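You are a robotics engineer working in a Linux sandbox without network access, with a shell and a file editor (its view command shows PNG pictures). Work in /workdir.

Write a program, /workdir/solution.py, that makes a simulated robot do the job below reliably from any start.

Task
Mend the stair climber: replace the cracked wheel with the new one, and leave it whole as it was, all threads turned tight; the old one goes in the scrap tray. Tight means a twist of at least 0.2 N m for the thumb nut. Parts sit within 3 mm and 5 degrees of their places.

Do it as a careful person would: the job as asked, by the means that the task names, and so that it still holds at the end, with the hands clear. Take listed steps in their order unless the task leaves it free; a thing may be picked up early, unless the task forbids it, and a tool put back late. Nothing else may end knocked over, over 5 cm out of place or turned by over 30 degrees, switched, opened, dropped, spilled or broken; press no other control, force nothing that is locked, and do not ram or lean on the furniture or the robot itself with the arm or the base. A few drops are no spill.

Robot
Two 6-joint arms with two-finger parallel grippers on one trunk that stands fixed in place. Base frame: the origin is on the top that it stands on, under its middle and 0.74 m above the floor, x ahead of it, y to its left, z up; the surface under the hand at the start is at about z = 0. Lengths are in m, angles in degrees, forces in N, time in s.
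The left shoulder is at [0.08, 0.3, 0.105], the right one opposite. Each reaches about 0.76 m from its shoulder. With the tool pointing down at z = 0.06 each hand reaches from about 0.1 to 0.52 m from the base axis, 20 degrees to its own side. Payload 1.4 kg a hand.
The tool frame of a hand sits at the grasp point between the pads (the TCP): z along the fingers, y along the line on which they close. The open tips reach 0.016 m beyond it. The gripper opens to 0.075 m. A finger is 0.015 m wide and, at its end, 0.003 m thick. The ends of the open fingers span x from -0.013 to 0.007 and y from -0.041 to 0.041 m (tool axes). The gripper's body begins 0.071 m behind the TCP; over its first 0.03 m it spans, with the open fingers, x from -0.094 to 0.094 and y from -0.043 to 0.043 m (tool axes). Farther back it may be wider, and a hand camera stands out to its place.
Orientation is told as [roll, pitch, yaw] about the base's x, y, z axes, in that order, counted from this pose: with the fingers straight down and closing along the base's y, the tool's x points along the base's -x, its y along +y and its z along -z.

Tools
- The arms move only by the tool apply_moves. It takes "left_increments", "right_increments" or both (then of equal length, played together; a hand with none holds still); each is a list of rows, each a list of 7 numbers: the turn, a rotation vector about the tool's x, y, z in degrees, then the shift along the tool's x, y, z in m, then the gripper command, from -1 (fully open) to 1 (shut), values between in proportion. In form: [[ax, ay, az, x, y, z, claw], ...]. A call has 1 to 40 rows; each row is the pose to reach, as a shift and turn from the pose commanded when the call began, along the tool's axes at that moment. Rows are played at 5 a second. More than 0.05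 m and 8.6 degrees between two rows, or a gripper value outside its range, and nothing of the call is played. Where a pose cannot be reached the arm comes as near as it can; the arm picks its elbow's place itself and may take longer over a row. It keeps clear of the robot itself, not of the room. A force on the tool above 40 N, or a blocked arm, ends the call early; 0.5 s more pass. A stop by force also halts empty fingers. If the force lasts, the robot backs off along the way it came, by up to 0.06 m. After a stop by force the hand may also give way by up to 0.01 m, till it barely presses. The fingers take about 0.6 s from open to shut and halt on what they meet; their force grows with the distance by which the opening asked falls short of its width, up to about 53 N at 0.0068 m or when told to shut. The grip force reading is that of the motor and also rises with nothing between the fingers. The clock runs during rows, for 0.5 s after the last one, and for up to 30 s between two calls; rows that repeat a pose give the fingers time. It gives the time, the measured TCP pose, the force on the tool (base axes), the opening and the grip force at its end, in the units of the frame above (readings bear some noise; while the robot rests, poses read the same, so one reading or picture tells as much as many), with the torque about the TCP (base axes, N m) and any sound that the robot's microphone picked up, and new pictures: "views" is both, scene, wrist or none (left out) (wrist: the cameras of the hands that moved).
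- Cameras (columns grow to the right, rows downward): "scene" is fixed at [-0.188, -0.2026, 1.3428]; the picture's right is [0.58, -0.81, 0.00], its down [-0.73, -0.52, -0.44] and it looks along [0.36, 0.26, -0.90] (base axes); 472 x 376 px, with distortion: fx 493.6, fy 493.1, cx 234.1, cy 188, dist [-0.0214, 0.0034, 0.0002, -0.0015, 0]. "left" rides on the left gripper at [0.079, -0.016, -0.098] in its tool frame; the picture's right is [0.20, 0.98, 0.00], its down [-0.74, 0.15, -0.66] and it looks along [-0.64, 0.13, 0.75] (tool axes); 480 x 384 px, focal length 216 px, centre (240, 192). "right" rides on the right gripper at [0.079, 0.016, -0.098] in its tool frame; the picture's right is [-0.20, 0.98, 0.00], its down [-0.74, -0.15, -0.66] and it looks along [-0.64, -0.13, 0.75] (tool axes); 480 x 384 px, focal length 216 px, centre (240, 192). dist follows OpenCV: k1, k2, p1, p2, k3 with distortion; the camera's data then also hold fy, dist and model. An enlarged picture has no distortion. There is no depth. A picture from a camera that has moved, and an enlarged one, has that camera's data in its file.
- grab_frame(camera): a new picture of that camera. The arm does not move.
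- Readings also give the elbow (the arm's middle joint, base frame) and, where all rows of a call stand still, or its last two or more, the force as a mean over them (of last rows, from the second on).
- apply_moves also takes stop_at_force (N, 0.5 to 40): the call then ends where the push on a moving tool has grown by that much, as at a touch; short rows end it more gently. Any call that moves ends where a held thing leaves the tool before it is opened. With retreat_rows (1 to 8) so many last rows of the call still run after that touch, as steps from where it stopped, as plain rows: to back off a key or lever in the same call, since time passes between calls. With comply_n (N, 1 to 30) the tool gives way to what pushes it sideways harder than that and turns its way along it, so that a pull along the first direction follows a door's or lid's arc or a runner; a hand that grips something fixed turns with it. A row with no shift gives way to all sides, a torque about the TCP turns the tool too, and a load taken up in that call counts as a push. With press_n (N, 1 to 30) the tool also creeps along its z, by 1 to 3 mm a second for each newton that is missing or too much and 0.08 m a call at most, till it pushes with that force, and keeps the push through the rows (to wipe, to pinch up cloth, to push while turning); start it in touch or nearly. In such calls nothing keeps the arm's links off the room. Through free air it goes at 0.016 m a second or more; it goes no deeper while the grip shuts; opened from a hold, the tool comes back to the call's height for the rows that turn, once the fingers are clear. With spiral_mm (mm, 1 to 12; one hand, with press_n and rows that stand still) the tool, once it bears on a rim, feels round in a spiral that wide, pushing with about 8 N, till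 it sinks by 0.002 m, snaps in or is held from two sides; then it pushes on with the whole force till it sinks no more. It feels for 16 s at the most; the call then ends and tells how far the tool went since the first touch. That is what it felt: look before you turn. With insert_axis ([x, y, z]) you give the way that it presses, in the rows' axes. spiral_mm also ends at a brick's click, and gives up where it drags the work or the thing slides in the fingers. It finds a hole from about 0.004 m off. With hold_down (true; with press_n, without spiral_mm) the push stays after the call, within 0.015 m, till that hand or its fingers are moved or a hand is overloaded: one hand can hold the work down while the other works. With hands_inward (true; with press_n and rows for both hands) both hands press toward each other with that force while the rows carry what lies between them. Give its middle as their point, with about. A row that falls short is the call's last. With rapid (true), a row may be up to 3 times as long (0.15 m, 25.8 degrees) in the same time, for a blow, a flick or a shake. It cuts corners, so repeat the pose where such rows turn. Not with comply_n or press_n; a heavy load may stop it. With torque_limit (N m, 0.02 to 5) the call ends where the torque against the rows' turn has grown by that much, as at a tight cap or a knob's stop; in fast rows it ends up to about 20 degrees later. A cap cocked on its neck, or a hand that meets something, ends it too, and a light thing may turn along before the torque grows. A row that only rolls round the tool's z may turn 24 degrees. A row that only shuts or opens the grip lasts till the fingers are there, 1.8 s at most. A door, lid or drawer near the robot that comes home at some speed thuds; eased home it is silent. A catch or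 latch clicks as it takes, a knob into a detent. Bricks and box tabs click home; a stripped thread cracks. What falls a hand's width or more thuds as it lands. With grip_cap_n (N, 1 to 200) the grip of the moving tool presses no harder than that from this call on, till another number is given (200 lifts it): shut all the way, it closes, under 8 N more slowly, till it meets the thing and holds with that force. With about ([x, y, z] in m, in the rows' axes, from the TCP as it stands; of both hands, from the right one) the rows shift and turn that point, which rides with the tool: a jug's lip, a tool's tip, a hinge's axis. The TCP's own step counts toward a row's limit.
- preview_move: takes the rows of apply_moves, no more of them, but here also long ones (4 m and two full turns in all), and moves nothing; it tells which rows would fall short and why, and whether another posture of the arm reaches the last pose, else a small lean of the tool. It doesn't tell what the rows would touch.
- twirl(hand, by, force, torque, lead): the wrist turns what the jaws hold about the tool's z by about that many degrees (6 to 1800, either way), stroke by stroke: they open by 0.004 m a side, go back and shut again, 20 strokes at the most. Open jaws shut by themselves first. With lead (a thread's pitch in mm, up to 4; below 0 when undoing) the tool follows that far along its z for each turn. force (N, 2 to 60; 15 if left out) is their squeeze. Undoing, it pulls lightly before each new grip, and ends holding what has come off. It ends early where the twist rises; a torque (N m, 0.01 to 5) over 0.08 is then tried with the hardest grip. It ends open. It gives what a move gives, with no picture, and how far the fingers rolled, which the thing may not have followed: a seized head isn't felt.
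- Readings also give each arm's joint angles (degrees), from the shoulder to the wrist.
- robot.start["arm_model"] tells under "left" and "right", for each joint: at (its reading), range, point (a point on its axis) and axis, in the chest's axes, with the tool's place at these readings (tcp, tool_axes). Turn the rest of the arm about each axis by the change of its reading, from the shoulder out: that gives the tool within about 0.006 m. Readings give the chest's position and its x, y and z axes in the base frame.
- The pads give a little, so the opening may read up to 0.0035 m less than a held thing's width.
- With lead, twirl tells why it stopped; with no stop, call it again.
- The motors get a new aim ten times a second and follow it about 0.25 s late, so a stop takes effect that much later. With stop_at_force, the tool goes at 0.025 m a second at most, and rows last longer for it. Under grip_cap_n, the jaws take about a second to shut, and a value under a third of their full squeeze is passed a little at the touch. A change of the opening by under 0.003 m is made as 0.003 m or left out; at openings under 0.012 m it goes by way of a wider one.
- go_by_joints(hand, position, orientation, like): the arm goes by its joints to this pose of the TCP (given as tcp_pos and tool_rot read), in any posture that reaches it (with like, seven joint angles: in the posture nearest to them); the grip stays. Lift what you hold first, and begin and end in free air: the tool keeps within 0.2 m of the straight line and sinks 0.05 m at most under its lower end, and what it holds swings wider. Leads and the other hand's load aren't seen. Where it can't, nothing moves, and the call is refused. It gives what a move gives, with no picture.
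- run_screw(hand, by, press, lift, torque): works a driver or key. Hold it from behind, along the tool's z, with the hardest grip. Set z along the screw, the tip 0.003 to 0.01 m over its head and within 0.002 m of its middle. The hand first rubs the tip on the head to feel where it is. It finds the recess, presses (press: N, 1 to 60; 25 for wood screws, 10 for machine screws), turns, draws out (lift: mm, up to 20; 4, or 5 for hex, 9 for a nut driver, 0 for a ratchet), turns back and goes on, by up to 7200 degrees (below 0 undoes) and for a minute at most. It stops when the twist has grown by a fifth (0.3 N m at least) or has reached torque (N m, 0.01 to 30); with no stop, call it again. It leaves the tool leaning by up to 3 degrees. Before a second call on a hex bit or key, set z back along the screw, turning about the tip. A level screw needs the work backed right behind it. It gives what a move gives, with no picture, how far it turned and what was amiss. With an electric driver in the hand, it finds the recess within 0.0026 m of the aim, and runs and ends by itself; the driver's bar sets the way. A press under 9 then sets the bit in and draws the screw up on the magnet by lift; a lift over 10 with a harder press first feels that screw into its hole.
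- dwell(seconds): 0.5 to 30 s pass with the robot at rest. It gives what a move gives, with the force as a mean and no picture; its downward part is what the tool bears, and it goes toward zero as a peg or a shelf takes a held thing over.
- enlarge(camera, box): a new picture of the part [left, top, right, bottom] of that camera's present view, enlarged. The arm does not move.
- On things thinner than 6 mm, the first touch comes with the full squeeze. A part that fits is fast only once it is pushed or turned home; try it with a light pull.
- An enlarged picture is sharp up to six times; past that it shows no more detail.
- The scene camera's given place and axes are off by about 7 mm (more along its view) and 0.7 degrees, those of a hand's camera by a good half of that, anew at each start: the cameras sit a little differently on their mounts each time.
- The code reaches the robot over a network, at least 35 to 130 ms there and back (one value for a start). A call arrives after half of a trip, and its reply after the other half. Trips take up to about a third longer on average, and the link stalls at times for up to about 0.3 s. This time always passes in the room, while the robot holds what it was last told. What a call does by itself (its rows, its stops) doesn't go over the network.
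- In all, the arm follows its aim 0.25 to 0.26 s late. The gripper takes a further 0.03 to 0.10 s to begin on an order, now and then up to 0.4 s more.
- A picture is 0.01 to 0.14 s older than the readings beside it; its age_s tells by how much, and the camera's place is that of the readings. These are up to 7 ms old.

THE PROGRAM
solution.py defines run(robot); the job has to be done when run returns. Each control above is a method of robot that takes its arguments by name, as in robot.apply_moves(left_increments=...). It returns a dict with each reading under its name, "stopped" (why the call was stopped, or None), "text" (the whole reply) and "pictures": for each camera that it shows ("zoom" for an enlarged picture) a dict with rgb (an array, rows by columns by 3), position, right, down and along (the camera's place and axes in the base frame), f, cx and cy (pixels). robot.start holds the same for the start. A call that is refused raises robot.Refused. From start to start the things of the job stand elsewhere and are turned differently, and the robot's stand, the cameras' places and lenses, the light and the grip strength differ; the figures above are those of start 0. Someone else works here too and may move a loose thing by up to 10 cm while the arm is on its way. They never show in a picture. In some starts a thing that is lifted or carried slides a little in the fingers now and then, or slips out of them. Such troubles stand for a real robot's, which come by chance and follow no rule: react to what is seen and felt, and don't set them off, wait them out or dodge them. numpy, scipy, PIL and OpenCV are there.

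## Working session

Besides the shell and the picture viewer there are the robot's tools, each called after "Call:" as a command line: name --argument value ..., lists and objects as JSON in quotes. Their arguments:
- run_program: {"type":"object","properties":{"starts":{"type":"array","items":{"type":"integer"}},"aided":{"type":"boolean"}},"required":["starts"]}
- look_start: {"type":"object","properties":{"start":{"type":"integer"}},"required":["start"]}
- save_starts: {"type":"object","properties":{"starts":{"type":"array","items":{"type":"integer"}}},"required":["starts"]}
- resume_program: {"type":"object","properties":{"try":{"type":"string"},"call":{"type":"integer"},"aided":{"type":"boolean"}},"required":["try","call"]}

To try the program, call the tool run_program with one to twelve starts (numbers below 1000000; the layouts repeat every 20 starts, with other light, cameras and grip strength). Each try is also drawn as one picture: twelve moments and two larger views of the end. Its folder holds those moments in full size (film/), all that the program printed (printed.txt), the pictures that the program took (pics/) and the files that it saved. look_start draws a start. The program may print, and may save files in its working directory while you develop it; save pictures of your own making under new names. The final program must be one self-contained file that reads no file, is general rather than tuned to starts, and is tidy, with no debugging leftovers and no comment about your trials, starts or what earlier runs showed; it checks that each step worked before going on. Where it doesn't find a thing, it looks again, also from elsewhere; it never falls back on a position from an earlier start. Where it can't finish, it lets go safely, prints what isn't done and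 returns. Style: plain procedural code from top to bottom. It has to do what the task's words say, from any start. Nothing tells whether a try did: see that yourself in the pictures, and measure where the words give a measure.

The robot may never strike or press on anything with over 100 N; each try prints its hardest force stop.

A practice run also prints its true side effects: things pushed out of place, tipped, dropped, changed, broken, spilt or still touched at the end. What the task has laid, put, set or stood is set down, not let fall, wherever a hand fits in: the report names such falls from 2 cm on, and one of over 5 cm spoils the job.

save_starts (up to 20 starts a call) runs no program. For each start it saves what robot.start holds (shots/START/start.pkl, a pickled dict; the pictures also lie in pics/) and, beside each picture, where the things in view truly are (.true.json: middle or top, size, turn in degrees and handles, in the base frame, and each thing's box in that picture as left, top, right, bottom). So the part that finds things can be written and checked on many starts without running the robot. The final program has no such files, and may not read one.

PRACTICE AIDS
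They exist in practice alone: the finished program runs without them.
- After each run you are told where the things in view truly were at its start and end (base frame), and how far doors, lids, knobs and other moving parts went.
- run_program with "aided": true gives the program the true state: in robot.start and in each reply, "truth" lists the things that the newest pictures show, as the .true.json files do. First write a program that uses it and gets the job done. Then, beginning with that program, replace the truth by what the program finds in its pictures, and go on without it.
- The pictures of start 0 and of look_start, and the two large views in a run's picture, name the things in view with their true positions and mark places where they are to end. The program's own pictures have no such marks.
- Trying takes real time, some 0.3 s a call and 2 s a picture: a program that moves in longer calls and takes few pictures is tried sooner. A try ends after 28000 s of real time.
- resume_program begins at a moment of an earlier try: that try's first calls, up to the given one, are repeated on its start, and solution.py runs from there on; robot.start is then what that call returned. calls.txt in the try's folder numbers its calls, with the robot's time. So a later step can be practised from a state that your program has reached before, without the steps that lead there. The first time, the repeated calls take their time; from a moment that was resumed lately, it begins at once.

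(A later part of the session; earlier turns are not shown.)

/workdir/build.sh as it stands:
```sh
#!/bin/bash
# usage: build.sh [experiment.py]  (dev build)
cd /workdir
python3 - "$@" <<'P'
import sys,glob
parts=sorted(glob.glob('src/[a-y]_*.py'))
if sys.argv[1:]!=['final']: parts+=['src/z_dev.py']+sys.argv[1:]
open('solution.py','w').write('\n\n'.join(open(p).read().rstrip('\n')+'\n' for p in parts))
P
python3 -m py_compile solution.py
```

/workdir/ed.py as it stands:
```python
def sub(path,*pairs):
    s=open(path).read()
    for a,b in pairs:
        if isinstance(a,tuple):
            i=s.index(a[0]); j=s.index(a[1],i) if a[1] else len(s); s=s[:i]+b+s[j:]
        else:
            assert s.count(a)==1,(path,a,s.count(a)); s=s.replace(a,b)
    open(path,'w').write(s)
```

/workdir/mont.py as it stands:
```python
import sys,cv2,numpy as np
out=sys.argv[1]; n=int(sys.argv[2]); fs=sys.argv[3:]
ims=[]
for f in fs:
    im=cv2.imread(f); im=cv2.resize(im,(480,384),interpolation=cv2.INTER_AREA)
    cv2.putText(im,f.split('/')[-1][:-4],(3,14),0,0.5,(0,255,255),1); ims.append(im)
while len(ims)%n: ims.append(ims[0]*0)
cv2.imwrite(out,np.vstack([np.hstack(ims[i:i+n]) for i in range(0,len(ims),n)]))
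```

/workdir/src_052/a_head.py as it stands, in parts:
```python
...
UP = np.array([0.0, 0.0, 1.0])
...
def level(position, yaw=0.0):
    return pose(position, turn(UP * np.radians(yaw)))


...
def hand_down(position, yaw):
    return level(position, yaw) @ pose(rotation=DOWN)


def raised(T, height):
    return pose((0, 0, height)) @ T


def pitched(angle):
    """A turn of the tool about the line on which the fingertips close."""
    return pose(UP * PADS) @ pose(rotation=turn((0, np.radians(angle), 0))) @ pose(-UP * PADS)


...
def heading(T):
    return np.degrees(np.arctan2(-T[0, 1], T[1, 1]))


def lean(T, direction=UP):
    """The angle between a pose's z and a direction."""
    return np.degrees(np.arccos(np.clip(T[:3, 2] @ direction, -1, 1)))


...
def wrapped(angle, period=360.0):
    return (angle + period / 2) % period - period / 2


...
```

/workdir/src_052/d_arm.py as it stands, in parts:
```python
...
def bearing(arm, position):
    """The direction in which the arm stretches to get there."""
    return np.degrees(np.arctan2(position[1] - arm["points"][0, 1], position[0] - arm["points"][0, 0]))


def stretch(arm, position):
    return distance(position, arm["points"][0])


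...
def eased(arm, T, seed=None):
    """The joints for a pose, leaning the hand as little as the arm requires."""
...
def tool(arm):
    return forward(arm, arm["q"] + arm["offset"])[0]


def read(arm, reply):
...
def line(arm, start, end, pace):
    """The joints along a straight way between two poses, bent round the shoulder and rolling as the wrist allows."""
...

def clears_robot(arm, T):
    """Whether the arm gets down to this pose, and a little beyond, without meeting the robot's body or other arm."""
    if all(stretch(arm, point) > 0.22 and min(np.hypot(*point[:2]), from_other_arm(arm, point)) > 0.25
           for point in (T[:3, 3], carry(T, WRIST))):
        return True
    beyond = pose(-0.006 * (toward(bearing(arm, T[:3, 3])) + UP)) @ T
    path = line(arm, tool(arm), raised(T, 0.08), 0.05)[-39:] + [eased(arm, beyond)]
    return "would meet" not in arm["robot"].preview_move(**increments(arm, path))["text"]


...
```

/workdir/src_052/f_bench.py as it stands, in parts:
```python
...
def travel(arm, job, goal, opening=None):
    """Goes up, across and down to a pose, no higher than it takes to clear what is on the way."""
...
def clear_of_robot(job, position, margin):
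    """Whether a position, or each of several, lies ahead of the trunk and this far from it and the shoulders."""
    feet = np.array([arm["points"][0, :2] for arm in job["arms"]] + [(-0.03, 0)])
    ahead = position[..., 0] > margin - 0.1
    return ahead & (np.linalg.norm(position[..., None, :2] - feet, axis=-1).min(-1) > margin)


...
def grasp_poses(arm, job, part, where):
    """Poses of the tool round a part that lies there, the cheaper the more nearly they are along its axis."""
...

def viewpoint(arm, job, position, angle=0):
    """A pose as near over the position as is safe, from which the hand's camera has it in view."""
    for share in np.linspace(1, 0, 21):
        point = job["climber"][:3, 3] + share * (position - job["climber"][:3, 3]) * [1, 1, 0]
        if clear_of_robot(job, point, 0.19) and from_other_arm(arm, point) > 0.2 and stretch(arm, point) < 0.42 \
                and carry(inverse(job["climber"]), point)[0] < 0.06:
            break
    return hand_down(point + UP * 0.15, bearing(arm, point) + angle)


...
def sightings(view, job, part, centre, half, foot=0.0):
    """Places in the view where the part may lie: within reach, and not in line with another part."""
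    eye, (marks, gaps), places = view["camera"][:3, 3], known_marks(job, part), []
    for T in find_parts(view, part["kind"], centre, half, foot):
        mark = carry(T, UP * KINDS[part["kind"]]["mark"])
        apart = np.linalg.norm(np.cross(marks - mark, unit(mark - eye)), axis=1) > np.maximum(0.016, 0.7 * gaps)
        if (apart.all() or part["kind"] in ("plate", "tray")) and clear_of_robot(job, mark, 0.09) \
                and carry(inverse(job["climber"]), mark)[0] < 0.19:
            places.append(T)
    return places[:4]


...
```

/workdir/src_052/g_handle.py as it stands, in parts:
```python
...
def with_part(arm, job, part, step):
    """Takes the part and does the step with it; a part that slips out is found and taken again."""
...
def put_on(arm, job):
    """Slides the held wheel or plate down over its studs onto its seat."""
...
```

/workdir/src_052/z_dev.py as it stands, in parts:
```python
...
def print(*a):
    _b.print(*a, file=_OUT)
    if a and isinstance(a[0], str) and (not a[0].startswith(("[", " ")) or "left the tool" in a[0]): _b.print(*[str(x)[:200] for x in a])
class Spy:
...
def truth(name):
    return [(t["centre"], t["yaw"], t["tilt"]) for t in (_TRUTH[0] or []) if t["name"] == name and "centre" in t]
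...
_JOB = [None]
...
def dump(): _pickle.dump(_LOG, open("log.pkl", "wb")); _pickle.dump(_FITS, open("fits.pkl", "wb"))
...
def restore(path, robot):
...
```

Call:
resume_program --try "053_start237" --call 216 --aided true

```text
start 237: the program ran to its end; ended at 460 s after 106 calls; force stops 0; side effects: none; picture: runs/055_start237/film.png
truly, at the start (base frame, m): wheel middle [0.194, -0.204, 0.02], turned 72.0 degrees; wheel middle [0.389, -0.09, 0.045], turned -90.0 degrees; wheel middle [0.308, -0.043, 0.045], turned -90.0 degrees; star plate middle [0.348, -0.09, 0.08], turned -90.0 degrees; thumb nut middle [0.389, -0.09, 0.078], turned -90.0 degrees; thumb nut middle [0.308, -0.043, 0.078], turned -90.0 degrees; thumb nut middle [0.308, -0.137, 0.078], turned -90.0 degrees; cracked wheel middle [0.308, -0.137, 0.045], turned -90.0 degrees; scrap tray top [0.33, -0.425, 0.004], turned -90.0 degrees; scrap tray middle [0.33, -0.425, 0.018], turned -90.0 degrees; stock carton middle [0.475, 0.475, 0.025], turned -91.0 degrees; stock carton middle [0.285, 0.475, 0.025], turned -89.0 degrees; leaflet middle [0.558, -0.088, 0.133], turned -87.0 degrees; stock carton middle [0.665, 0.475, 0.025], turned -89.0 degrees; stock carton middle [0.475, -0.655, 0.025], turned -89.0 degrees; stock carton middle [0.285, -0.655, 0.025], turned -91.0 degrees
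truly, at the end (base frame, m): wheel middle [0.147, -0.255, 0.02], turned 57.0 degrees; wheel middle [0.389, -0.09, 0.045], turned -90.0 degrees; wheel middle [0.308, -0.043, 0.045], turned -90.0 degrees; star plate middle [0.167, -0.064, 0.014], turned -59.0 degrees; thumb nut middle [0.301, -0.266, 0.008], turned -99.0 degrees; thumb nut middle [0.384, -0.259, 0.008], turned -107.0 degrees; thumb nut middle [0.235, 0.017, 0.008], turned -2.0 degrees; cracked wheel middle [0.329, -0.425, 0.024], turned -151.0 degrees; scrap tray top [0.33, -0.425, 0.004], turned -90.0 degrees; stock carton middle [0.475, 0.475, 0.025], turned -91.0 degrees; stock carton middle [0.285, 0.475, 0.025], turned -89.0 degrees; scrap tray middle [0.33, -0.425, 0.018], turned -90.0 degrees; stock carton middle [0.665, 0.475, 0.025], turned -89.0 degrees; leaflet middle [0.558, -0.088, 0.133], turned -87.0 degrees
/lean0/wr98:ok 0/yaw-30/lean0/wr98:ok 1/yaw-60/lean0/wr98:NO 1/yaw-60/lean0/wr98:NO 1/yaw60/lean0/wr98:NO 1/yaw60/lean0/wr98:NO 1/yaw-90/lean0/wr98:NO 1/yaw-90/lean0/wr98:NO
P (0.147, -0.3) r 0.087 50 0/yaw0/lean0/wr87:NO 0/yaw0/lean0/wr87:NO 0/yaw30/lean0/wr87:NO 0/yaw30/lean0/wr87:NO 0/yaw-30/lean0/wr87:NO 0/yaw-30/lean0/wr87:NO 1/yaw-60/lean0/wr87:NO 1/yaw-60/lean0/wr87:NO 1/yaw60/lean0/wr87:NO 1/yaw60/lean0/wr87:NO 1/yaw-90/lean0/wr87:NO 1/yaw-90/lean0/wr87:NO
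P (0.147, -0.2) r 0.133 40 0/yaw0/lean0/wr133:NO 0/yaw0/lean0/wr133:NO 0/yaw30/lean0/wr133:NO 0/yaw30/lean0/wr133:NO 0/yaw-30/lean0/wr133:ok 0/yaw-30/lean0/wr133:ok 1/yaw60/lean0/wr133:ok 1/yaw60/lean0/wr133:ok 1/yaw-60/lean0/wr133:ok 1/yaw-60/lean0/wr133:ok 1/yaw-90/lean0/wr133:ok 1/yaw-90/lean0/wr133:ok
P (0.16, -0.27) r 0.104 48 0/yaw0/lean0/wr104:NO 0/yaw0/lean0/wr104:NO 0/yaw30/lean0/wr104:NO 0/yaw30/lean0/wr104:NO 0/yaw-30/lean0/wr104:ok 0/yaw-30/lean0/wr104:ok 1/yaw-60/lean0/wr104:NO 1/yaw-60/lean0/wr104:NO 1/yaw60/lean0/wr104:NO 1/yaw60/lean0/wr104:NO 1/yaw-90/lean0/wr104:NO 1/yaw-90/lean0/wr104:NO
P (0.12, -0.2) r 0.117 39 0/yaw0/lean0/wr117:NO 0/yaw0/lean0/wr117:NO 0/yaw30/lean0/wr117:NO 0/yaw30/lean0/wr117:NO 0/yaw-30/lean0/wr117:ok 0/yaw-30/lean0/wr117:ok 1/yaw60/lean0/wr117:NO 1/yaw60/lean0/wr117:NO 1/yaw-60/lean0/wr117:ok 1/yaw-60/lean0/wr117:ok 1/yaw90/lean0/wr117:NO 1/yaw90/lean0/wr117:NO
P (0.09, -0.16) r 0.143 40 0/yaw-0/lean0/wr143:NO 0/yaw-0/lean0/wr143:NO 0/yaw-30/lean0/wr143:ok 0/yaw-30/lean0/wr143:ok 0/yaw30/lean0/wr143:NO 0/yaw30/lean0/wr143:NO 1/yaw60/lean0/wr143:ok 1/yaw60/lean0/wr143:ok 1/yaw-60/lean0/wr143:ok 1/yaw-60/lean0/wr143:ok 1/yaw-90/lean0/wr143:ok 1/yaw-90/lean0/wr143:ok
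P (0.05, -0.15) r 0.150 42 0/yaw0/lean0/wr150:NO 0/yaw0/lean0/wr150:NO 0/yaw-30/lean0/wr150:ok 0/yaw-30/lean0/wr150:ok 0/yaw30/lean0/wr150:ok 0/yaw30/lean0/wr150:ok 1/yaw60/lean0/wr150:ok 1/yaw60/lean0/wr150:ok 1/yaw-60/lean0/wr150:ok 1/yaw-60/lean0/wr150:ok 1/yaw-90/lean0/wr150:ok 1/yaw-90/lean0/wr150:ok
P (0.07, -0.08) r 0.220 7 0/yaw-0/lean0/wr220:NO 0/yaw30/lean0/wr220:NO 0/yaw-30/lean0/wr220:ok 1/yaw60/lean0/wr220:NO 1/yaw-60/lean0/wr220:ok 1/yaw90/lean0/wr220:NO 1/yaw-90/lean0/wr220:ok
P (0.16, -0.33) r 0.104 53 0/yaw0/lean0/wr104:NO 0/yaw0/lean0/wr104:NO 0/yaw30/lean0/wr104:NO 0/yaw30/lean0/wr104:NO 0/yaw-30/lean0/wr104:ok 0/yaw-30/lean0/wr104:ok 1/yaw-60/lean0/wr104:NO 1/yaw-60/lean0/wr104:NO 1/yaw60/lean0/wr104:NO 1/yaw60/lean0/wr104:NO 1/yaw-90/lean0/wr104:NO 1/yaw-90/lean0/wr104:NO
```

```bash
cd /workdir; head -c 1200 runs/055_start237/printed.txt; grep -n "preview" runs/055_start237/log.txt | head -30 | cut -c1-420; python mont.py m.png 2 $(ls runs/055_start237/pics/*zoom.png)
```

```text
W [([0.147, -0.255, 0.02], 57.0, 0), ([0.389, -0.09, 0.045], -90.0, 0), ([0.308, -0.043, 0.045], -90.0, 0)]
P (0.147, -0.255) r 0.098 46 0/yaw0/lean0/wr98:NO 0/yaw0/lean0/wr98:NO 0/yaw30/lean0/wr98:NO 0/yaw30/lean0/wr98:NO 0/yaw-30/lean0/wr98:ok 0/yaw-30/lean0/wr98:ok 1/yaw-60/lean0/wr98:NO 1/yaw-60/lean0/wr98:NO 1/yaw60/lean0/wr98:NO 1/yaw60/lean0/wr98:NO 1/yaw-90/lean0/wr98:NO 1/yaw-90/lean0/wr98:NO
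P (0.147, -0.3) r 0.087 50 0/yaw0/lean0/wr87:NO 0/yaw0/lean0/wr87:NO 0/yaw30/lean0/wr87:NO 0/yaw30/lean0/wr87:NO 0/yaw-30/lean0/wr87:NO 0/yaw-30/lean0/wr87:NO 1/yaw-60/lean0/wr87:NO 1/yaw-60/lean0/wr87:NO 1/yaw60/lean0/wr87:NO 1/yaw60/lean0/wr87:NO 1/yaw-90/lean0/wr87:NO 1/yaw-90/lean0/wr87:NO
P (0.147, -0.2) r 0.133 40 0/yaw0/lean0/wr133:NO 0/yaw0/lean0/wr133:NO 0/yaw30/lean0/wr133:NO 0/yaw30/lean0/wr133:NO 0/yaw-30/lean0/wr133:ok 0/yaw-30/lean0/wr133:ok 1/yaw60/lean0/wr133:ok 1/yaw60/lean0/wr133:ok 1/yaw-60/lean0/wr133:ok 1/yaw-60/lean0/wr133:ok 1/yaw-90/lean0/wr133:ok 1/yaw-90/lean0/wr133:ok
P (0.16, -0.27) r 0.104 48 0/yaw0/lean0/wr104:NO 0/yaw0/lean0/wr104:NO 0/yaw30/lean0/wr104:NO 0/yaw30/lean0/wr104:NO 0/yaw-30/lean0/wr104:ok 0/yaw-30/lean0/wr104:ok 1/yaw-60/lean0/wr104:NO 1/ya2:   [232 preview_move] right hand would fall short: row 3 (row 3: the arm would meet the robot's body; short by 0.065 m and 0.0 degrees; no clear posture reaches the last pose from here; it does with the tool turned by [-29.0, 9.0, -1.0] degrees about the base axes)
3:   [233 preview_move] right hand would fall short: row 3 (row 3: the arm would meet the robot's body; short by 0.065 m and 0.0 degrees; no clear posture reaches the last pose from here; it does with the tool turned by [-29.0, 9.0, -1.0] degrees about the base axes)
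4:   [234 preview_move] right hand would fall short: row 4 (row 4: the arm would meet the robot's body; short by 0.055 m and 0.0 degrees; no clear posture reaches the last pose from here; it does with the tool turned by [-6.0, 29.0, 0.0] degrees about the base axes)
5:   [235 preview_move] right hand would fall short: row 4 (row 4: the arm would meet the robot's body; short by 0.055 m and 0.0 degrees; no clear posture reaches the last pose from here; it does with the tool turned by [-6.0, 29.0, 0.0] degrees about the base axes)
6:   [236 preview_move] every row is in reach
7:   [237 preview_move] every row is in reach
8:   [238 preview_move] right hand would fall short: row 11 (row 11: the arm would meet the robot's body; short by 0.05 m and 0.0 degrees; no clear posture reaches the last pose from here; it does with the tool turned by [-13.0, 8.0, 0.0] degrees about the base axes)
9:   [239 preview_move] right hand would fall short: row 11 (row 11: the arm would meet the robot's body; short by 0.05 m and 0.0 degrees; no clear posture reaches the last pose from here; it does with the tool turned by [-13.0, 8.0, 0.0] degrees about the base axes)
10:   [240 preview_move] right hand would fall short: row 9 (row 9: the arm would meet the robot's body; short by 0.04 m and 0.0 degrees; no clear posture reaches the last pose from here; it does with the tool turned by [-10.0, 11.0, 0.0] degrees about the base axes)
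11:   [241 preview_move] right hand would fall short: row 9 (row 9: the arm would meet the robot's body; short by 0.04 m and 0.0 degrees; no clear posture reaches the last pose from here; it does with the tool turned by [-10.0, 11.0, 0.0] degrees about the base axes)
12:   [242 preview_move] right hand would fall short: row 16 (row 16: the arm would meet the robot's body; short by 0.051 m and 1.0 degrees; no clear posture reaches the last pose from here; it does with the tool turned by [-14.0, 27.0, -1.0] degrees about the base axes)
13:   [243 preview_move] right hand would fall short: row 16 (row 16: the arm would meet the robot's body; short by 0.051 m and 1.0 degrees; no clear posture reaches the last pose from here; it does with the tool turned by [-14.0, 27.0, -1.0] degrees about the base axes)
14:   [244 preview_move] right hand would fall short: row 7 (row 7: the arm would meet the robot's body; short by 0.078 m and 0.0 degrees; no clear posture reaches the last pose from here; it does with the tool turned by [-21.0, 21.0, -1.0] degrees about the base axes)
15:   [245 preview_move] right hand would fall short: row 7 (row 7: the arm would meet the robot's body; short by 0.078 m and 0.0 degrees; no clear posture reaches the last pose from here; it does with the tool turned by [-21.0, 21.0, -1.0] degrees about the base axes)
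16:   [246 preview_move] right hand would fall short: row 4 (row 4: the arm would meet the robot's body; short by 0.067 m and 0.0 degrees; no clear posture reaches the last pose from here; it does with the tool turned by [26.0, 15.0, 1.0] degrees about the base axes)
17:   [247 preview_move] right hand would fall short: row 4 (row 4: the arm would meet the robot's body; short by 0.067 m and 0.0 degrees; no clear posture reaches the last pose from here; it does with the tool turned by [26.0, 15.0, 1.0] degrees about the base axes)
18:   [248 preview_move] right hand would fall short: row 11 (row 11: the arm would meet the robot's body; short by 0.013 m and 0.0 degrees; no clear posture reaches the last pose from here; it does with the tool turned by [-13.0, 8.0, 0.0] degrees about the base axes)
19:   [249 preview_move] right hand would fall short: row 11 (row 11: the arm would meet the robot's body; short by 0.013 m and 0.0 degrees; no clear posture reaches the last pose from here; it does with the tool turned by [-13.0, 8.0, 0.0] degrees about the base axes)
20:   [250 preview_move] right hand would fall short: row 15 (row 15: the arm would meet the robot's body; short by 0.083 m and 0.0 degrees; no clear posture reaches the last pose from here; it does with the tool turned by [-15.0, 26.0, -1.0] degrees about the base axes)
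21:   [251 preview_move] right hand would fall short: row 15 (row 15: the arm would meet the robot's body; short by 0.083 m and 0.0 degrees; no clear posture reaches the last pose from here; it does with the tool turned by [-15.0, 26.0, -1.0] degrees about the base axes)
22:   [252 preview_move] right hand would fall short: row 5 (row 5: the arm would meet the robot's body; short by 0.075 m and 0.0 degrees; no clear posture reaches the last pose from here; it does with the tool turned by [-8.0, 29.0, 0.0] degrees about the base axes)
23:   [253 preview_move] right hand would fall short: row 5 (row 5: the arm would meet the robot's body; short by 0.075 m and 0.0 degrees; no clear posture reaches the last pose from here; it does with the tool turned by [-8.0, 29.0, 0.0] degrees about the base axes)
24:   [254 preview_move] right hand would fall short: row 19, 20 (row 19: the arm would meet the robot's body; short by 0.004 m and 4.0 degrees; no clear posture reaches the last pose from here; it does with the tool turned by [0.0, 30.0, -1.0] degrees about the base axes)
25:   [255 preview_move] right hand would fall short: row 19, 20 (row 19: the arm would meet the robot's body; short by 0.004 m and 4.0 degrees; no clear posture reaches the last pose from here; it does with the tool turned by [0.0, 30.0, -1.0] degrees about the base axes)
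26:   [256 preview_move] right hand would fall short: row 3 (row 3: the arm would meet the robot's body; short by 0.035 m and 0.0 degrees; no clear posture reaches the last pose from here; it does with the tool turned by [-15.0, -1.0, 0.0] degrees about the base axes)
27:   [257 preview_move] right hand would fall short: row 3 (row 3: the arm would meet the robot's body; short by 0.035 m and 0.0 degrees; no clear posture reaches the last pose from here; it does with the tool turned by [-15.0, -1.0, 0.0] degrees about the base axes)
28:   [258 preview_move] right hand would fall short: row 8 (row 8: the arm would meet the robot's body; short by 0.032 m and 0.0 degrees; no clear posture reaches the last pose from here; it does with the tool turned by [-15.0, 3.0, 0.0] degrees about the base axes)
29:   [259 preview_move] right hand would fall short: row 8 (row 8: the arm would meet the robot's body; short by 0.032 m and 0.0 degrees; no clear posture reaches the last pose from here; it does with the tool turned by [-15.0, 3.0, 0.0] degrees about the base axes)
30:   [260 preview_move] every row is in reach
31:   [261 preview_move] every row is in reach
```

View /workdir/m.png

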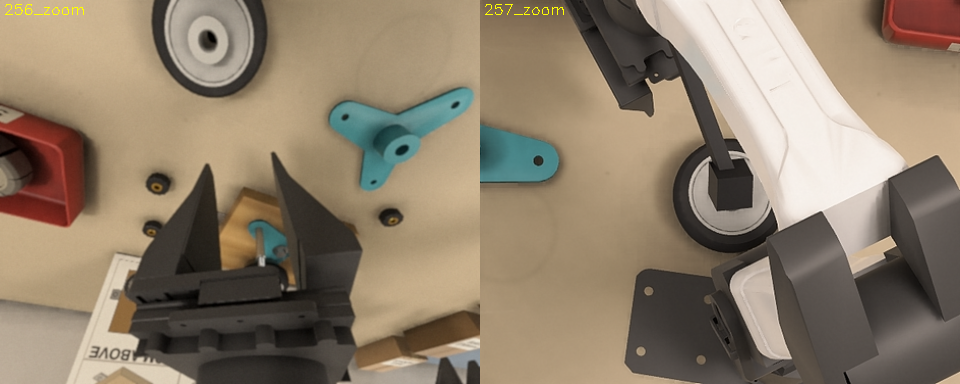

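```bash
cd /workdir; grep -n "viewpoint(" src/[a-y]*.py; grep -n "def distance" -A3 src/a_head.py; python - <<'E'
from ed import sub
import glob
f=[p for p in glob.glob('src/*.py') if 'def viewpoint' in open(p).read()][0]
sub(f,('''    return hand_down(point + UP * 0.15, bearing(arm, point) + angle)
''','''    # The camera shows what lies between the hand and the shoulder only if the fingers point that way.
    pitch = np.clip(np.degrees(np.arctan2(stretch(arm, point) - stretch(arm, position), 0.15)), 0, 30)
    return hand_down(point + UP * 0.15, bearing(arm, point) + angle) @ pitched(pitch)
'''),('''and clear_of_robot(job, mark, 0.09) ''','''and clear_of_robot(job, mark, 0.075) '''))
E
cat > exp/x.py <<'E'
def run(robot):
    robot = Spy(robot)
    st = restore("/workdir/runs/054_start237/ck_228.pkl", robot)
    job, arm = st["job"], st["arm"]; _JOB[0] = job
    read(arm, robot.start); arm["aim"] = arm["q"]
    spare = job["spare"]
    try:
        with_part(arm, job, spare, lambda: put_on(arm, job))
        print("DONE", truth("wheel"))
    except (Trouble, Slipped) as t: print("Stopped:", repr(t))
    finally: dump()
E
./build.sh exp/x.py
```

```text
src/f_bench.py:170:def viewpoint(arm, job, position, angle=0):
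src/f_bench.py:237:        travel(arm, job, viewpoint(arm, job, place[:3, 3]))
147:def distance(a, b):
148-    return float(np.hypot(a[0] - b[0], a[1] - b[1]))
149-
150-
```

Call:
resume_program --try "053_start237" --call 216 --aided true

```text
start 237: the program ran to its end; ended at 499 s after 42 calls; force stops 0; side effects: none; picture: runs/056_start237/film.png
truly, at the start (base frame, m): wheel middle [0.194, -0.204, 0.02], turned 72.0 degrees; wheel middle [0.389, -0.09, 0.045], turned -90.0 degrees; wheel middle [0.308, -0.043, 0.045], turned -90.0 degrees; star plate middle [0.348, -0.09, 0.08], turned -90.0 degrees; thumb nut middle [0.389, -0.09, 0.078], turned -90.0 degrees; thumb nut middle [0.308, -0.043, 0.078], turned -90.0 degrees; thumb nut middle [0.308, -0.137, 0.078], turned -90.0 degrees; cracked wheel middle [0.308, -0.137, 0.045], turned -90.0 degrees; scrap tray top [0.33, -0.425, 0.004], turned -90.0 degrees; scrap tray middle [0.33, -0.425, 0.018], turned -90.0 degrees; stock carton middle [0.475, 0.475, 0.025], turned -91.0 degrees; stock carton middle [0.285, 0.475, 0.025], turned -89.0 degrees; leaflet middle [0.558, -0.088, 0.133], turned -87.0 degrees; stock carton middle [0.665, 0.475, 0.025], turned -89.0 degrees; stock carton middle [0.475, -0.655, 0.025], turned -89.0 degrees; stock carton middle [0.285, -0.655, 0.025], turned -91.0 degrees
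truly, at the end (base frame, m): wheel middle [0.308, -0.137, 0.045], turned 92.0 degrees; wheel middle [0.389, -0.09, 0.045], turned -90.0 degrees; wheel middle [0.308, -0.043, 0.045], turned -90.0 degrees; star plate middle [0.167, -0.064, 0.014], turned -59.0 degrees; thumb nut middle [0.301, -0.266, 0.008], turned -99.0 degrees; thumb nut middle [0.384, -0.259, 0.008], turned -107.0 degrees; thumb nut middle [0.235, 0.017, 0.008], turned -2.0 degrees; cracked wheel middle [0.329, -0.425, 0.024], turned -151.0 degrees; scrap tray top [0.33, -0.425, 0.004], turned -90.0 degrees; stock carton middle [0.475, 0.475, 0.025], turned -91.0 degrees; stock carton middle [0.285, 0.475, 0.025], turned -89.0 degrees; leaflet middle [0.558, -0.088, 0.133], turned -87.0 degrees; scrap tray middle [0.33, -0.425, 0.018], turned -90.0 degrees; stock carton middle [0.665, 0.475, 0.025], turned -89.0 degrees
DONE [([0.308, -0.137, 0.045], 92.0, 0), ([0.389, -0.09, 0.045], -90.0, 0), ([0.308, -0.043, 0.045], -90.0, 0)]
```

```bash
cd /workdir; cut -c1-260 runs/056_start237/log.txt | head -70; python mont.py m.png 4 $(ls runs/056_start237/pics/*zoom.png | head -12)
```

```text
[228 t4] >> take new wheel
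   [229 preview_move] every row is in reach
[230 t6]   travel   | tcp [ 185.58 -203.22   65.88] yaw 37.0 lean 1.4 w 40.9 F [-1.1, -2.6, -0.9] Mz 0.05 
[231 t7]       fit 0.04 [-5.18 -0.45 -3.12] [ 0.22 -0.44  0.01]
[231 t7]   see new wheel False | tcp [ 185.58 -203.22   65.88] yaw 37.0 lean 1.4 w 40.9 F [-1.1, -2.6, -0.9] Mz 0.05 
[231 t7] >> search new wheel
[232 t11]   travel   | tcp [ 213.03 -179.63  145.16] yaw 37.3 lean 10.2 w 40.9 F [-2.0, -1.9, -1.8] Mz -0.03 
[234 t14]       fallen [ 158.05 -281.34    0.  ] best 0.10 [ 117.82 -280.81   30.16] lean 82 all 82:0.10 50:0.07 53:0.06 30:0.05 79:0.05 0:0.05 level 0.05
[235 t17]       fallen [ 172.05 -258.59    0.  ] best 0.12 [ 129.09 -257.99    0.04] lean 50 all 50:0.12 84:0.09 89:0.07 80:0.06 50:0.04 53:0.04 level 0.01
[236 t20]       fallen [ 142.3  -256.84    0.  ] best 0.55 [ 137.87 -257.77    1.89] lean 3 all 3:0.55 2:0.55 2:0.54 3:0.54 2:0.54 1:0.51 level 0.51
[237 t22]       fallen [ 168.55 -237.59    0.  ] best 0.11 [ 128.7  -249.16   27.77] lean 78 all 78:0.11 89:0.11 87:0.09 80:0.09 52:0.07 55:0.06 level 0.05
[238 t25]       fallen [205.3  -48.59  35.  ] best 0.10 [203.61 -50.95  33.97] lean 0 all 0:0.10 24:0.08 82:0.06 29:0.06 48:0.05 84:0.05 level 0.10
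[239 t27]       fallen [ 187.55 -204.59   -0.16] best 0.01 [ 183.34 -208.29    0.09] lean 1 all 1:0.01 78:-0.01 52:-0.01 21:-0.01 51:-0.01 77:-0.02 level 0.01
[239 t27]   make_out new wheel [ 138.77 -257.59   21.87] lean 3 
   [240 preview_move] right hand would fall short: row 4 (row 4: the arm would meet the robot's body; short by 0.066 m and 0.0 degrees; no clear posture reaches the last pose from here; it does with the tool turned by [-29.0, 9.0, 0.0] degrees about the base a
   [241 preview_move] right hand would fall short: row 5 (row 5: the arm would meet the robot's body; short by 0.059 m and 0.0 degrees; no clear posture reaches the last pose from here; it does with the tool turned by [-7.0, 29.0, 0.0] degrees about the base a
   [242 preview_move] every row is in reach
[243 t34]   travel   | tcp [ 139.23 -251.95   68.37] yaw -1.9 lean 3.4 w 40.9 F [-0.1, -0.5, 1.5] Mz 0.0 
[244 t34]       fit 0.80 [ 0.85  2.57 -1.79] [ 0.01 -1.86  0.02]
[244 t34]   see new wheel True | tcp [ 139.23 -251.95   68.37] yaw -1.9 lean 3.4 w 40.9 F [-0.1, -0.5, 1.5] Mz 0.0 
[246 t40]   settle   | tcp [ 142.28 -255.34   62.79] yaw -1.9 lean 2.8 w 40.9 F [1.5, -1.1, 1.9] Mz 0.02 
[247 t41]       fit 0.72 [ 0.17  0.05 -0.29] [ 0.   -0.29  0.  ]
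[247 t41]   see new wheel True | tcp [ 142.28 -255.34   62.79] yaw -1.9 lean 2.8 w 40.9 F [1.5, -1.1, 1.9] Mz 0.02 
[249 t44]       fit 0.75 [0.18 0.54 0.26] [-0.36  0.07  0.  ]
[249 t44]   see new wheel True | tcp [ 140.05 -253.8    49.15] yaw -1.8 lean 2.5 w 40.9 F [2.7, -1.5, 3.6] Mz 0.03 
[249 t44]   straddle new wheel True | tcp [ 140.05 -253.8    49.15] yaw -1.8 lean 2.5 w 40.9 F [2.7, -1.5, 3.6] Mz 0.03 
[250 t46]   close_on new wheel True | tcp [ 140.15 -253.71   49.3 ] yaw -1.7 lean 2.2 w 23.0 F [2.3, -0.8, 4.0] Mz -0.02 
[252 t49]       fit 0.72 [-0.36 -0.37  0.16] [ 0.    0.04 -0.  ]
[252 t49]   see_grasp  True g [-0.45 -0.38 49.09] tilt [1.65 0.38] | tcp [ 138.97 -254.47   62.01] yaw -1.7 lean 1.7 w 23.0 F [0.0, -0.7, -3.5] Mz 0.03 TRUE [('wheel', (0.147, -0.255, 0.032), 56.0, 1)]
[252 t49] >> put_on 
[252 t50] >> line_up 
[253 t57]   travel   | tcp [ 298.23 -133.81  140.14] yaw 33.5 lean 0.4 w 23.0 F [1.0, 1.6, 1.1] Mz -0.01 TRUE [('wheel', (0.305, -0.135, 0.111), 92.0, 2)]
[254 t58]       fit 0.99 [ 0.9  -1.73  0.69] [ 0.16 -0.05 -0.26]
[254 t58]   align  True off [ 0.24  0.15  0.06  1.9  -0.77 -0.05] | tcp [ 297.66 -131.84  139.6 ] yaw 33.8 lean 0.4 w 23.0 F [1.0, 1.6, 1.1] Mz -0.01 
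[255 t59]       fit 0.71 [ 0.06  0.08 -0.01] [ 0.1  -0.11  0.  ]
[255 t59]   see_grasp  True g [-0.54 -0.35 49.1 ] tilt [1.8  0.35] | tcp [ 297.66 -131.84  139.6 ] yaw 33.8 lean 0.4 w 23.0 F [1.0, 1.6, 1.1] Mz -0.01 
[257 t66]   settle   | tcp [ 301.94 -133.83  132.27] yaw 34.5 lean 1.6 w 23.0 F [1.0, -0.5, 1.3] Mz 0.0 
[258 t67]       fit 0.98 [-1.29  0.48 -0.31] [-0.19  0.03  0.34]
[258 t67]   align  True off [-0.08  0.1   0.07  1.81 -0.91 -0.03] | tcp [ 302.88 -134.62  132.41] yaw 34.1 lean 1.5 w 23.0 F [1.0, -0.5, 1.3] Mz 0.0 
[260 t75]   settle   | tcp [ 300.81 -133.38  132.07] yaw 34.2 lean 1.9 w 23.0 F [0.4, 0.3, 0.3] Mz 0.06 
[261 t76]       fit 1.00 [-0.07  0.19 -0.12] [ 0.    0.02 -0.1 ]
[261 t76]   align  True off [-0.1   0.07  0.08  1.81 -0.9  -0.14] | tcp [ 300.91 -133.61  132.18] yaw 34.3 lean 1.9 w 23.0 F [0.4, 0.3, 0.3] Mz 0.06 
[261 t76]   line_up   | tcp [ 300.91 -133.61  132.18] yaw 34.3 lean 1.9 w 23.0 F [0.4, 0.3, 0.3] Mz 0.06 TRUE [('wheel', (0.308, -0.137, 0.103), 92.0, 0)]
[262 t80]   lower  1.0 | tcp [ 301.56 -134.01  113.19] yaw 34.2 lean 1.9 w 23.0 F [0.9, 0.5, 0.3] Mz -0.02 TRUE [('wheel', (0.308, -0.137, 0.084), 92.0, 0)]
[263 t84]   lower  0.4 | tcp [ 302.02 -133.64   93.59] yaw 34.2 lean 1.9 w 23.0 F [0.1, 0.6, 0.9] Mz 0.04 TRUE [('wheel', (0.308, -0.137, 0.065), 92.0, 0)]
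[264 t88]   lower  0.99 | tcp [ 301.88 -134.06   74.58] yaw 34.1 lean 1.8 w 23.0 F [-0.7, -0.1, 1.2] Mz 0.0 TRUE [('wheel', (0.308, -0.137, 0.046), 92.0, 0)]
[265 t90]   lower  5.37 | tcp [ 301.77 -133.87   73.47] yaw 34.1 lean 1.7 w 23.0 F [2.2, 1.7, 7.2] Mz -0.01 TRUE [('wheel', (0.308, -0.137, 0.045), 92.0, 0)]
[266 t91]       fit 1.00 [ 1.03 -0.22 -0.32] [ 0.15 -0.01 -0.2 ]
[266 t91]   align  True off [ 0.12  0.03  0.04  1.98 -0.78 -0.12] | tcp [ 300.91 -133.54   73.92] yaw 34.3 lean 1.8 w 23.0 F [2.2, 1.7, 7.2] Mz -0.01 
[267 t92]       fit 0.69 [-0.13  0.09  0.07] [ 0.23  0.17 -0.  ]
[267 t92]   see_grasp  True g [-0.48 -0.2  49.04] tilt [1.78 0.07] | tcp [ 300.91 -133.54   73.92] yaw 34.3 lean 1.8 w 23.0 F [2.2, 1.7, 7.2] Mz -0.01 
[269 t95]   let_go   | tcp [ 300.52 -134.23   74.73] yaw 34.3 lean 1.9 w 40.9 F [-0.8, -1.0, -0.2] Mz -0.01 
DONE [([0.308, -0.137, 0.045], 92.0, 0), ([0.389, -0.09, 0.045], -90.0, 0), ([0.308, -0.043, 0.045], -90.0, 0)]
```

View /workdir/m.png

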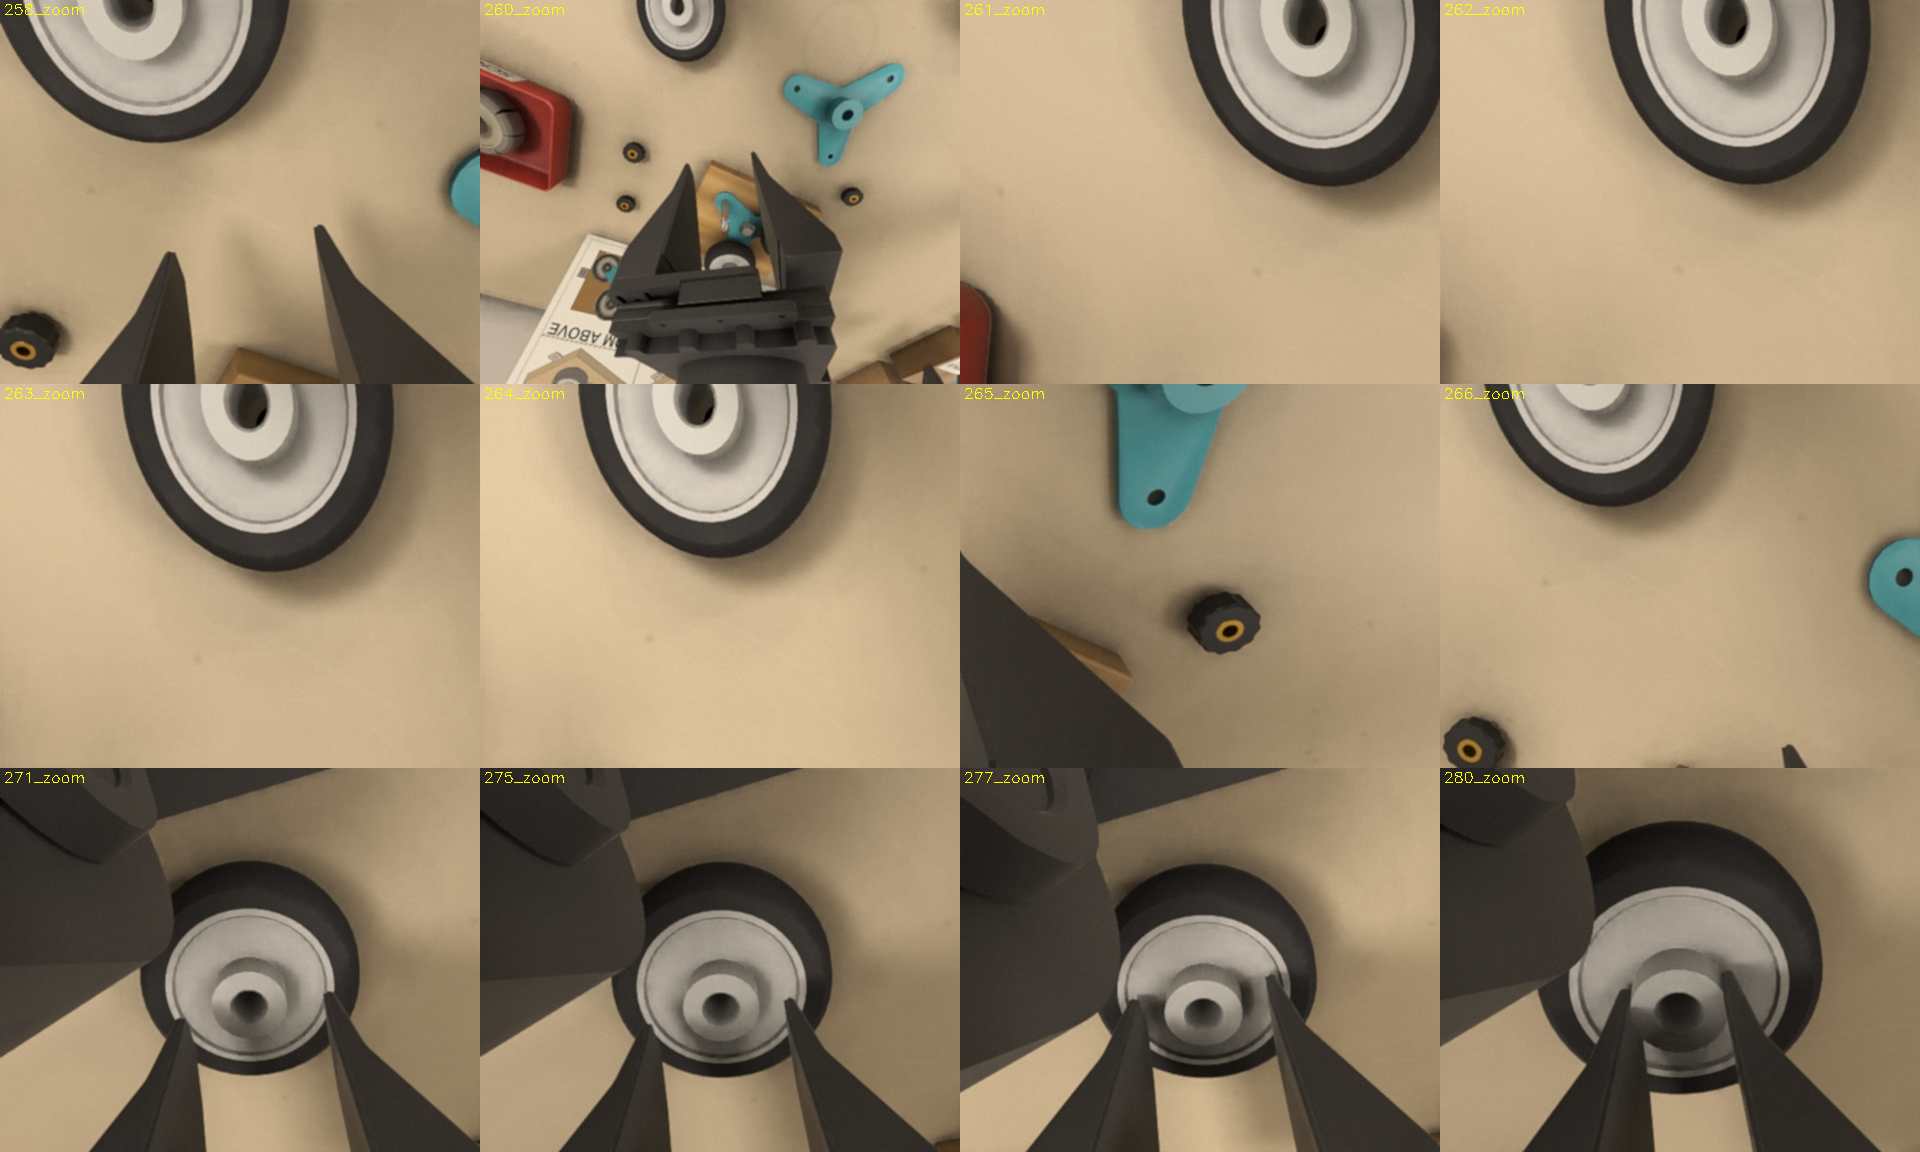

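```bash
cd /workdir; cat > exp/x.py <<'E'
def run(robot):
    robot = Spy(robot)
    st = restore("/workdir/runs/054_start237/ck_228.pkl", robot)
    job, arm = st["job"], st["arm"]; _JOB[0] = job
    read(arm, robot.start); arm["aim"] = arm["q"]
    spare = job["spare"]; job["plate"]["pose"] = None
    travel(arm, job, viewpoint(arm, job, np.array([0.15, -0.25, 0])))
    for p in [(0.147, -0.3), (0.135, -0.3), (0.135, -0.27), (0.135, -0.33), (0.135, -0.24), (0.135, -0.36), (0.135, -0.2), (0.11, -0.17), (0.06, -0.16), (0.03, -0.13), (0.04, -0.09), (0.06, -0.06), (0.08, -0.03), (0.09, 0.0)]:
        where = level((*p, 0))
        rated = sorted(grasp_poses(arm, job, spare, where), key=lambda e: e[0])
        out = []; seen = set()
        for cost, T in rated:
            tag = "%.0f/y%.0f/l%.0f" % (cost, wrapped(heading(T) - bearing(arm, T[:3, 3])), lean(T, -UP))
            if tag in seen: continue
            seen.add(tag)
            if clears_robot(arm, T): out.append(tag)
            if len(out) > 4: break
        _b.print("P", p, "r %.3f" % stretch(arm, where[:3, 3]), len(rated), *out)
    dump()
E
./build.sh exp/x.py
```

```text
(no output)
```

Call:
resume_program --try "053_start237" --call 216 --aided true

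```text
start 237: the program crashed; ended at 446 s after 20 calls; force stops 0; side effects: none; picture: runs/057_start237/film.png
truly, at the start (base frame, m): wheel middle [0.194, -0.204, 0.02], turned 72.0 degrees; wheel middle [0.389, -0.09, 0.045], turned -90.0 degrees; wheel middle [0.308, -0.043, 0.045], turned -90.0 degrees; star plate middle [0.348, -0.09, 0.08], turned -90.0 degrees; thumb nut middle [0.389, -0.09, 0.078], turned -90.0 degrees; thumb nut middle [0.308, -0.043, 0.078], turned -90.0 degrees; thumb nut middle [0.308, -0.137, 0.078], turned -90.0 degrees; cracked wheel middle [0.308, -0.137, 0.045], turned -90.0 degrees; scrap tray top [0.33, -0.425, 0.004], turned -90.0 degrees; scrap tray middle [0.33, -0.425, 0.018], turned -90.0 degrees; stock carton middle [0.475, 0.475, 0.025], turned -91.0 degrees; stock carton middle [0.285, 0.475, 0.025], turned -89.0 degrees; leaflet middle [0.558, -0.088, 0.133], turned -87.0 degrees; stock carton middle [0.665, 0.475, 0.025], turned -89.0 degrees; stock carton middle [0.475, -0.655, 0.025], turned -89.0 degrees; stock carton middle [0.285, -0.655, 0.025], turned -91.0 degrees
truly, at the end (base frame, m): wheel middle [0.147, -0.255, 0.02], turned 57.0 degrees; wheel middle [0.389, -0.09, 0.045], turned -90.0 degrees; wheel middle [0.308, -0.043, 0.045], turned -90.0 degrees; star plate middle [0.167, -0.064, 0.014], turned -59.0 degrees; thumb nut middle [0.301, -0.266, 0.008], turned -99.0 degrees; thumb nut middle [0.384, -0.259, 0.008], turned -107.0 degrees; thumb nut middle [0.235, 0.017, 0.008], turned -2.0 degrees; cracked wheel middle [0.329, -0.425, 0.024], turned -151.0 degrees; scrap tray top [0.33, -0.425, 0.004], turned -90.0 degrees; stock carton middle [0.475, 0.475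, 0.025], turned -91.0 degrees; stock carton middle [0.285, 0.475, 0.025], turned -89.0 degrees; scrap tray middle [0.33, -0.425, 0.018], turned -90.0 degrees; stock carton middle [0.665, 0.475, 0.025], turned -89.0 degrees; leaflet middle [0.558, -0.088, 0.133], turned -87.0 degrees
Traceback (most recent call last):
  File "solution.py", line 2010, in run
    if clears_robot(arm, T): out.append(tag)
       ~~~~~~~~~~~~^^^^^^^^
  File "solution.py", line 810, in clears_robot
    path = line(arm, tool(arm), raised(T, 0.08), 0.05)[-39:] + [eased(arm, beyond)]
           ~~~~^^^^^^^^^^^^^^^^^^^^^^^^^^^^^^^^^^^^^^^
  File "solution.py", line 800, in line
    path.append(eased(arm, T, path[-1]))
                ~~~~~^^^^^^^^^^^^^^^^^^
  File "solution.py", line 707, in eased
    raise Trouble("a place is out of the arm's reach")
<run_path>.Trouble: a place is out of the arm's reach
```

```bash
cd /workdir; python - <<'E'
from ed import sub
import glob
f=[p for p in glob.glob('src/*.py') if 'def clears_robot' in open(p).read()][0]
sub(f,('''    path = line(arm, tool(arm), raised(T, 0.08), 0.05)[-39:] + [eased(arm, beyond)]
''','''    try:
        path = line(arm, tool(arm), raised(T, 0.08), 0.05)[-39:] + [eased(arm, beyond)]
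    except Trouble:
        return False
'''))
E
./build.sh exp/x.py
```

```text
(no output)
```

Call:
resume_program --try "053_start237" --call 216 --aided true

```text
start 237: the program ran to its end; ended at 485 s after 207 calls; force stops 0; side effects: none; picture: runs/058_start237/film.png
truly, at the start (base frame, m): wheel middle [0.194, -0.204, 0.02], turned 72.0 degrees; wheel middle [0.389, -0.09, 0.045], turned -90.0 degrees; wheel middle [0.308, -0.043, 0.045], turned -90.0 degrees; star plate middle [0.348, -0.09, 0.08], turned -90.0 degrees; thumb nut middle [0.389, -0.09, 0.078], turned -90.0 degrees; thumb nut middle [0.308, -0.043, 0.078], turned -90.0 degrees; thumb nut middle [0.308, -0.137, 0.078], turned -90.0 degrees; cracked wheel middle [0.308, -0.137, 0.045], turned -90.0 degrees; scrap tray top [0.33, -0.425, 0.004], turned -90.0 degrees; scrap tray middle [0.33, -0.425, 0.018], turned -90.0 degrees; stock carton middle [0.475, 0.475, 0.025], turned -91.0 degrees; stock carton middle [0.285, 0.475, 0.025], turned -89.0 degrees; leaflet middle [0.558, -0.088, 0.133], turned -87.0 degrees; stock carton middle [0.665, 0.475, 0.025], turned -89.0 degrees; stock carton middle [0.475, -0.655, 0.025], turned -89.0 degrees; stock carton middle [0.285, -0.655, 0.025], turned -91.0 degrees
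truly, at the end (base frame, m): wheel middle [0.147, -0.255, 0.02], turned 57.0 degrees; wheel middle [0.389, -0.09, 0.045], turned -90.0 degrees; wheel middle [0.308, -0.043, 0.045], turned -90.0 degrees; star plate middle [0.167, -0.064, 0.014], turned -59.0 degrees; thumb nut middle [0.301, -0.266, 0.008], turned -99.0 degrees; thumb nut middle [0.384, -0.259, 0.008], turned -107.0 degrees; thumb nut middle [0.235, 0.017, 0.008], turned -2.0 degrees; cracked wheel middle [0.329, -0.425, 0.024], turned -151.0 degrees; scrap tray top [0.33, -0.425, 0.004], turned -90.0 degrees; stock carton middle [0.475, 0.475, 0.025], turned -91.0 degrees; stock carton middle [0.285, 0.475, 0.025], turned -89.0 degrees; scrap tray middle [0.33, -0.425, 0.018], turned -90.0 degrees; leaflet middle [0.558, -0.088, 0.133], turned -87.0 degrees; stock carton middle [0.665, 0.475, 0.025], turned -89.0 degrees
P (0.147, -0.3) r 0.087 50 8/y-29/l15 14/y-28/l28 18/y-0/l36 18/y-28/l36
P (0.135, -0.3) r 0.075 46 14/y-32/l28
P (0.135, -0.27) r 0.081 45 14/y-29/l28 18/y-29/l36
P (0.135, -0.33) r 0.081 51 8/y-28/l15 14/y-27/l28 18/y-26/l36
P (0.135, -0.24) r 0.096 41 0/y-30/l0 14/y-30/l28 15/y-59/l28 18/y-2/l36 18/y-30/l36
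P (0.135, -0.36) r 0.096 53 0/y-30/l0 8/y-28/l15 14/y-26/l28 18/y2/l36 18/y-26/l36
P (0.135, -0.2) r 0.125 40 0/y-30/l0 1/y60/l0 1/y-60/l0 1/y90/l0 1/y-90/l0
P (0.11, -0.17) r 0.139 40 0/y-30/l0 1/y60/l0 1/y-60/l0 1/y-90/l0 1/y90/l0
P (0.06, -0.16) r 0.140 42 0/y-30/l0 1/y60/l0 1/y-60/l0 1/y90/l0 8/y-29/l15
P (0.03, -0.13) r 0.173 46 0/y-30/l0 1/y-60/l0 1/y60/l0 1/y-90/l0 1/y90/l0
P (0.04, -0.09) r 0.211 7 1/y-60/l0 1/y-90/l0
P (0.06, -0.06) r 0.240 7 1/y-90/l0
P (0.08, -0.03) r 0.271 7 0/y0/l0 0/y-30/l0 1/y-60/l0
P (0.09, 0.0) r 0.302 7 0/y-0/l0 0/y-30/l0 0/y30/l0 1/y-90/l0
```

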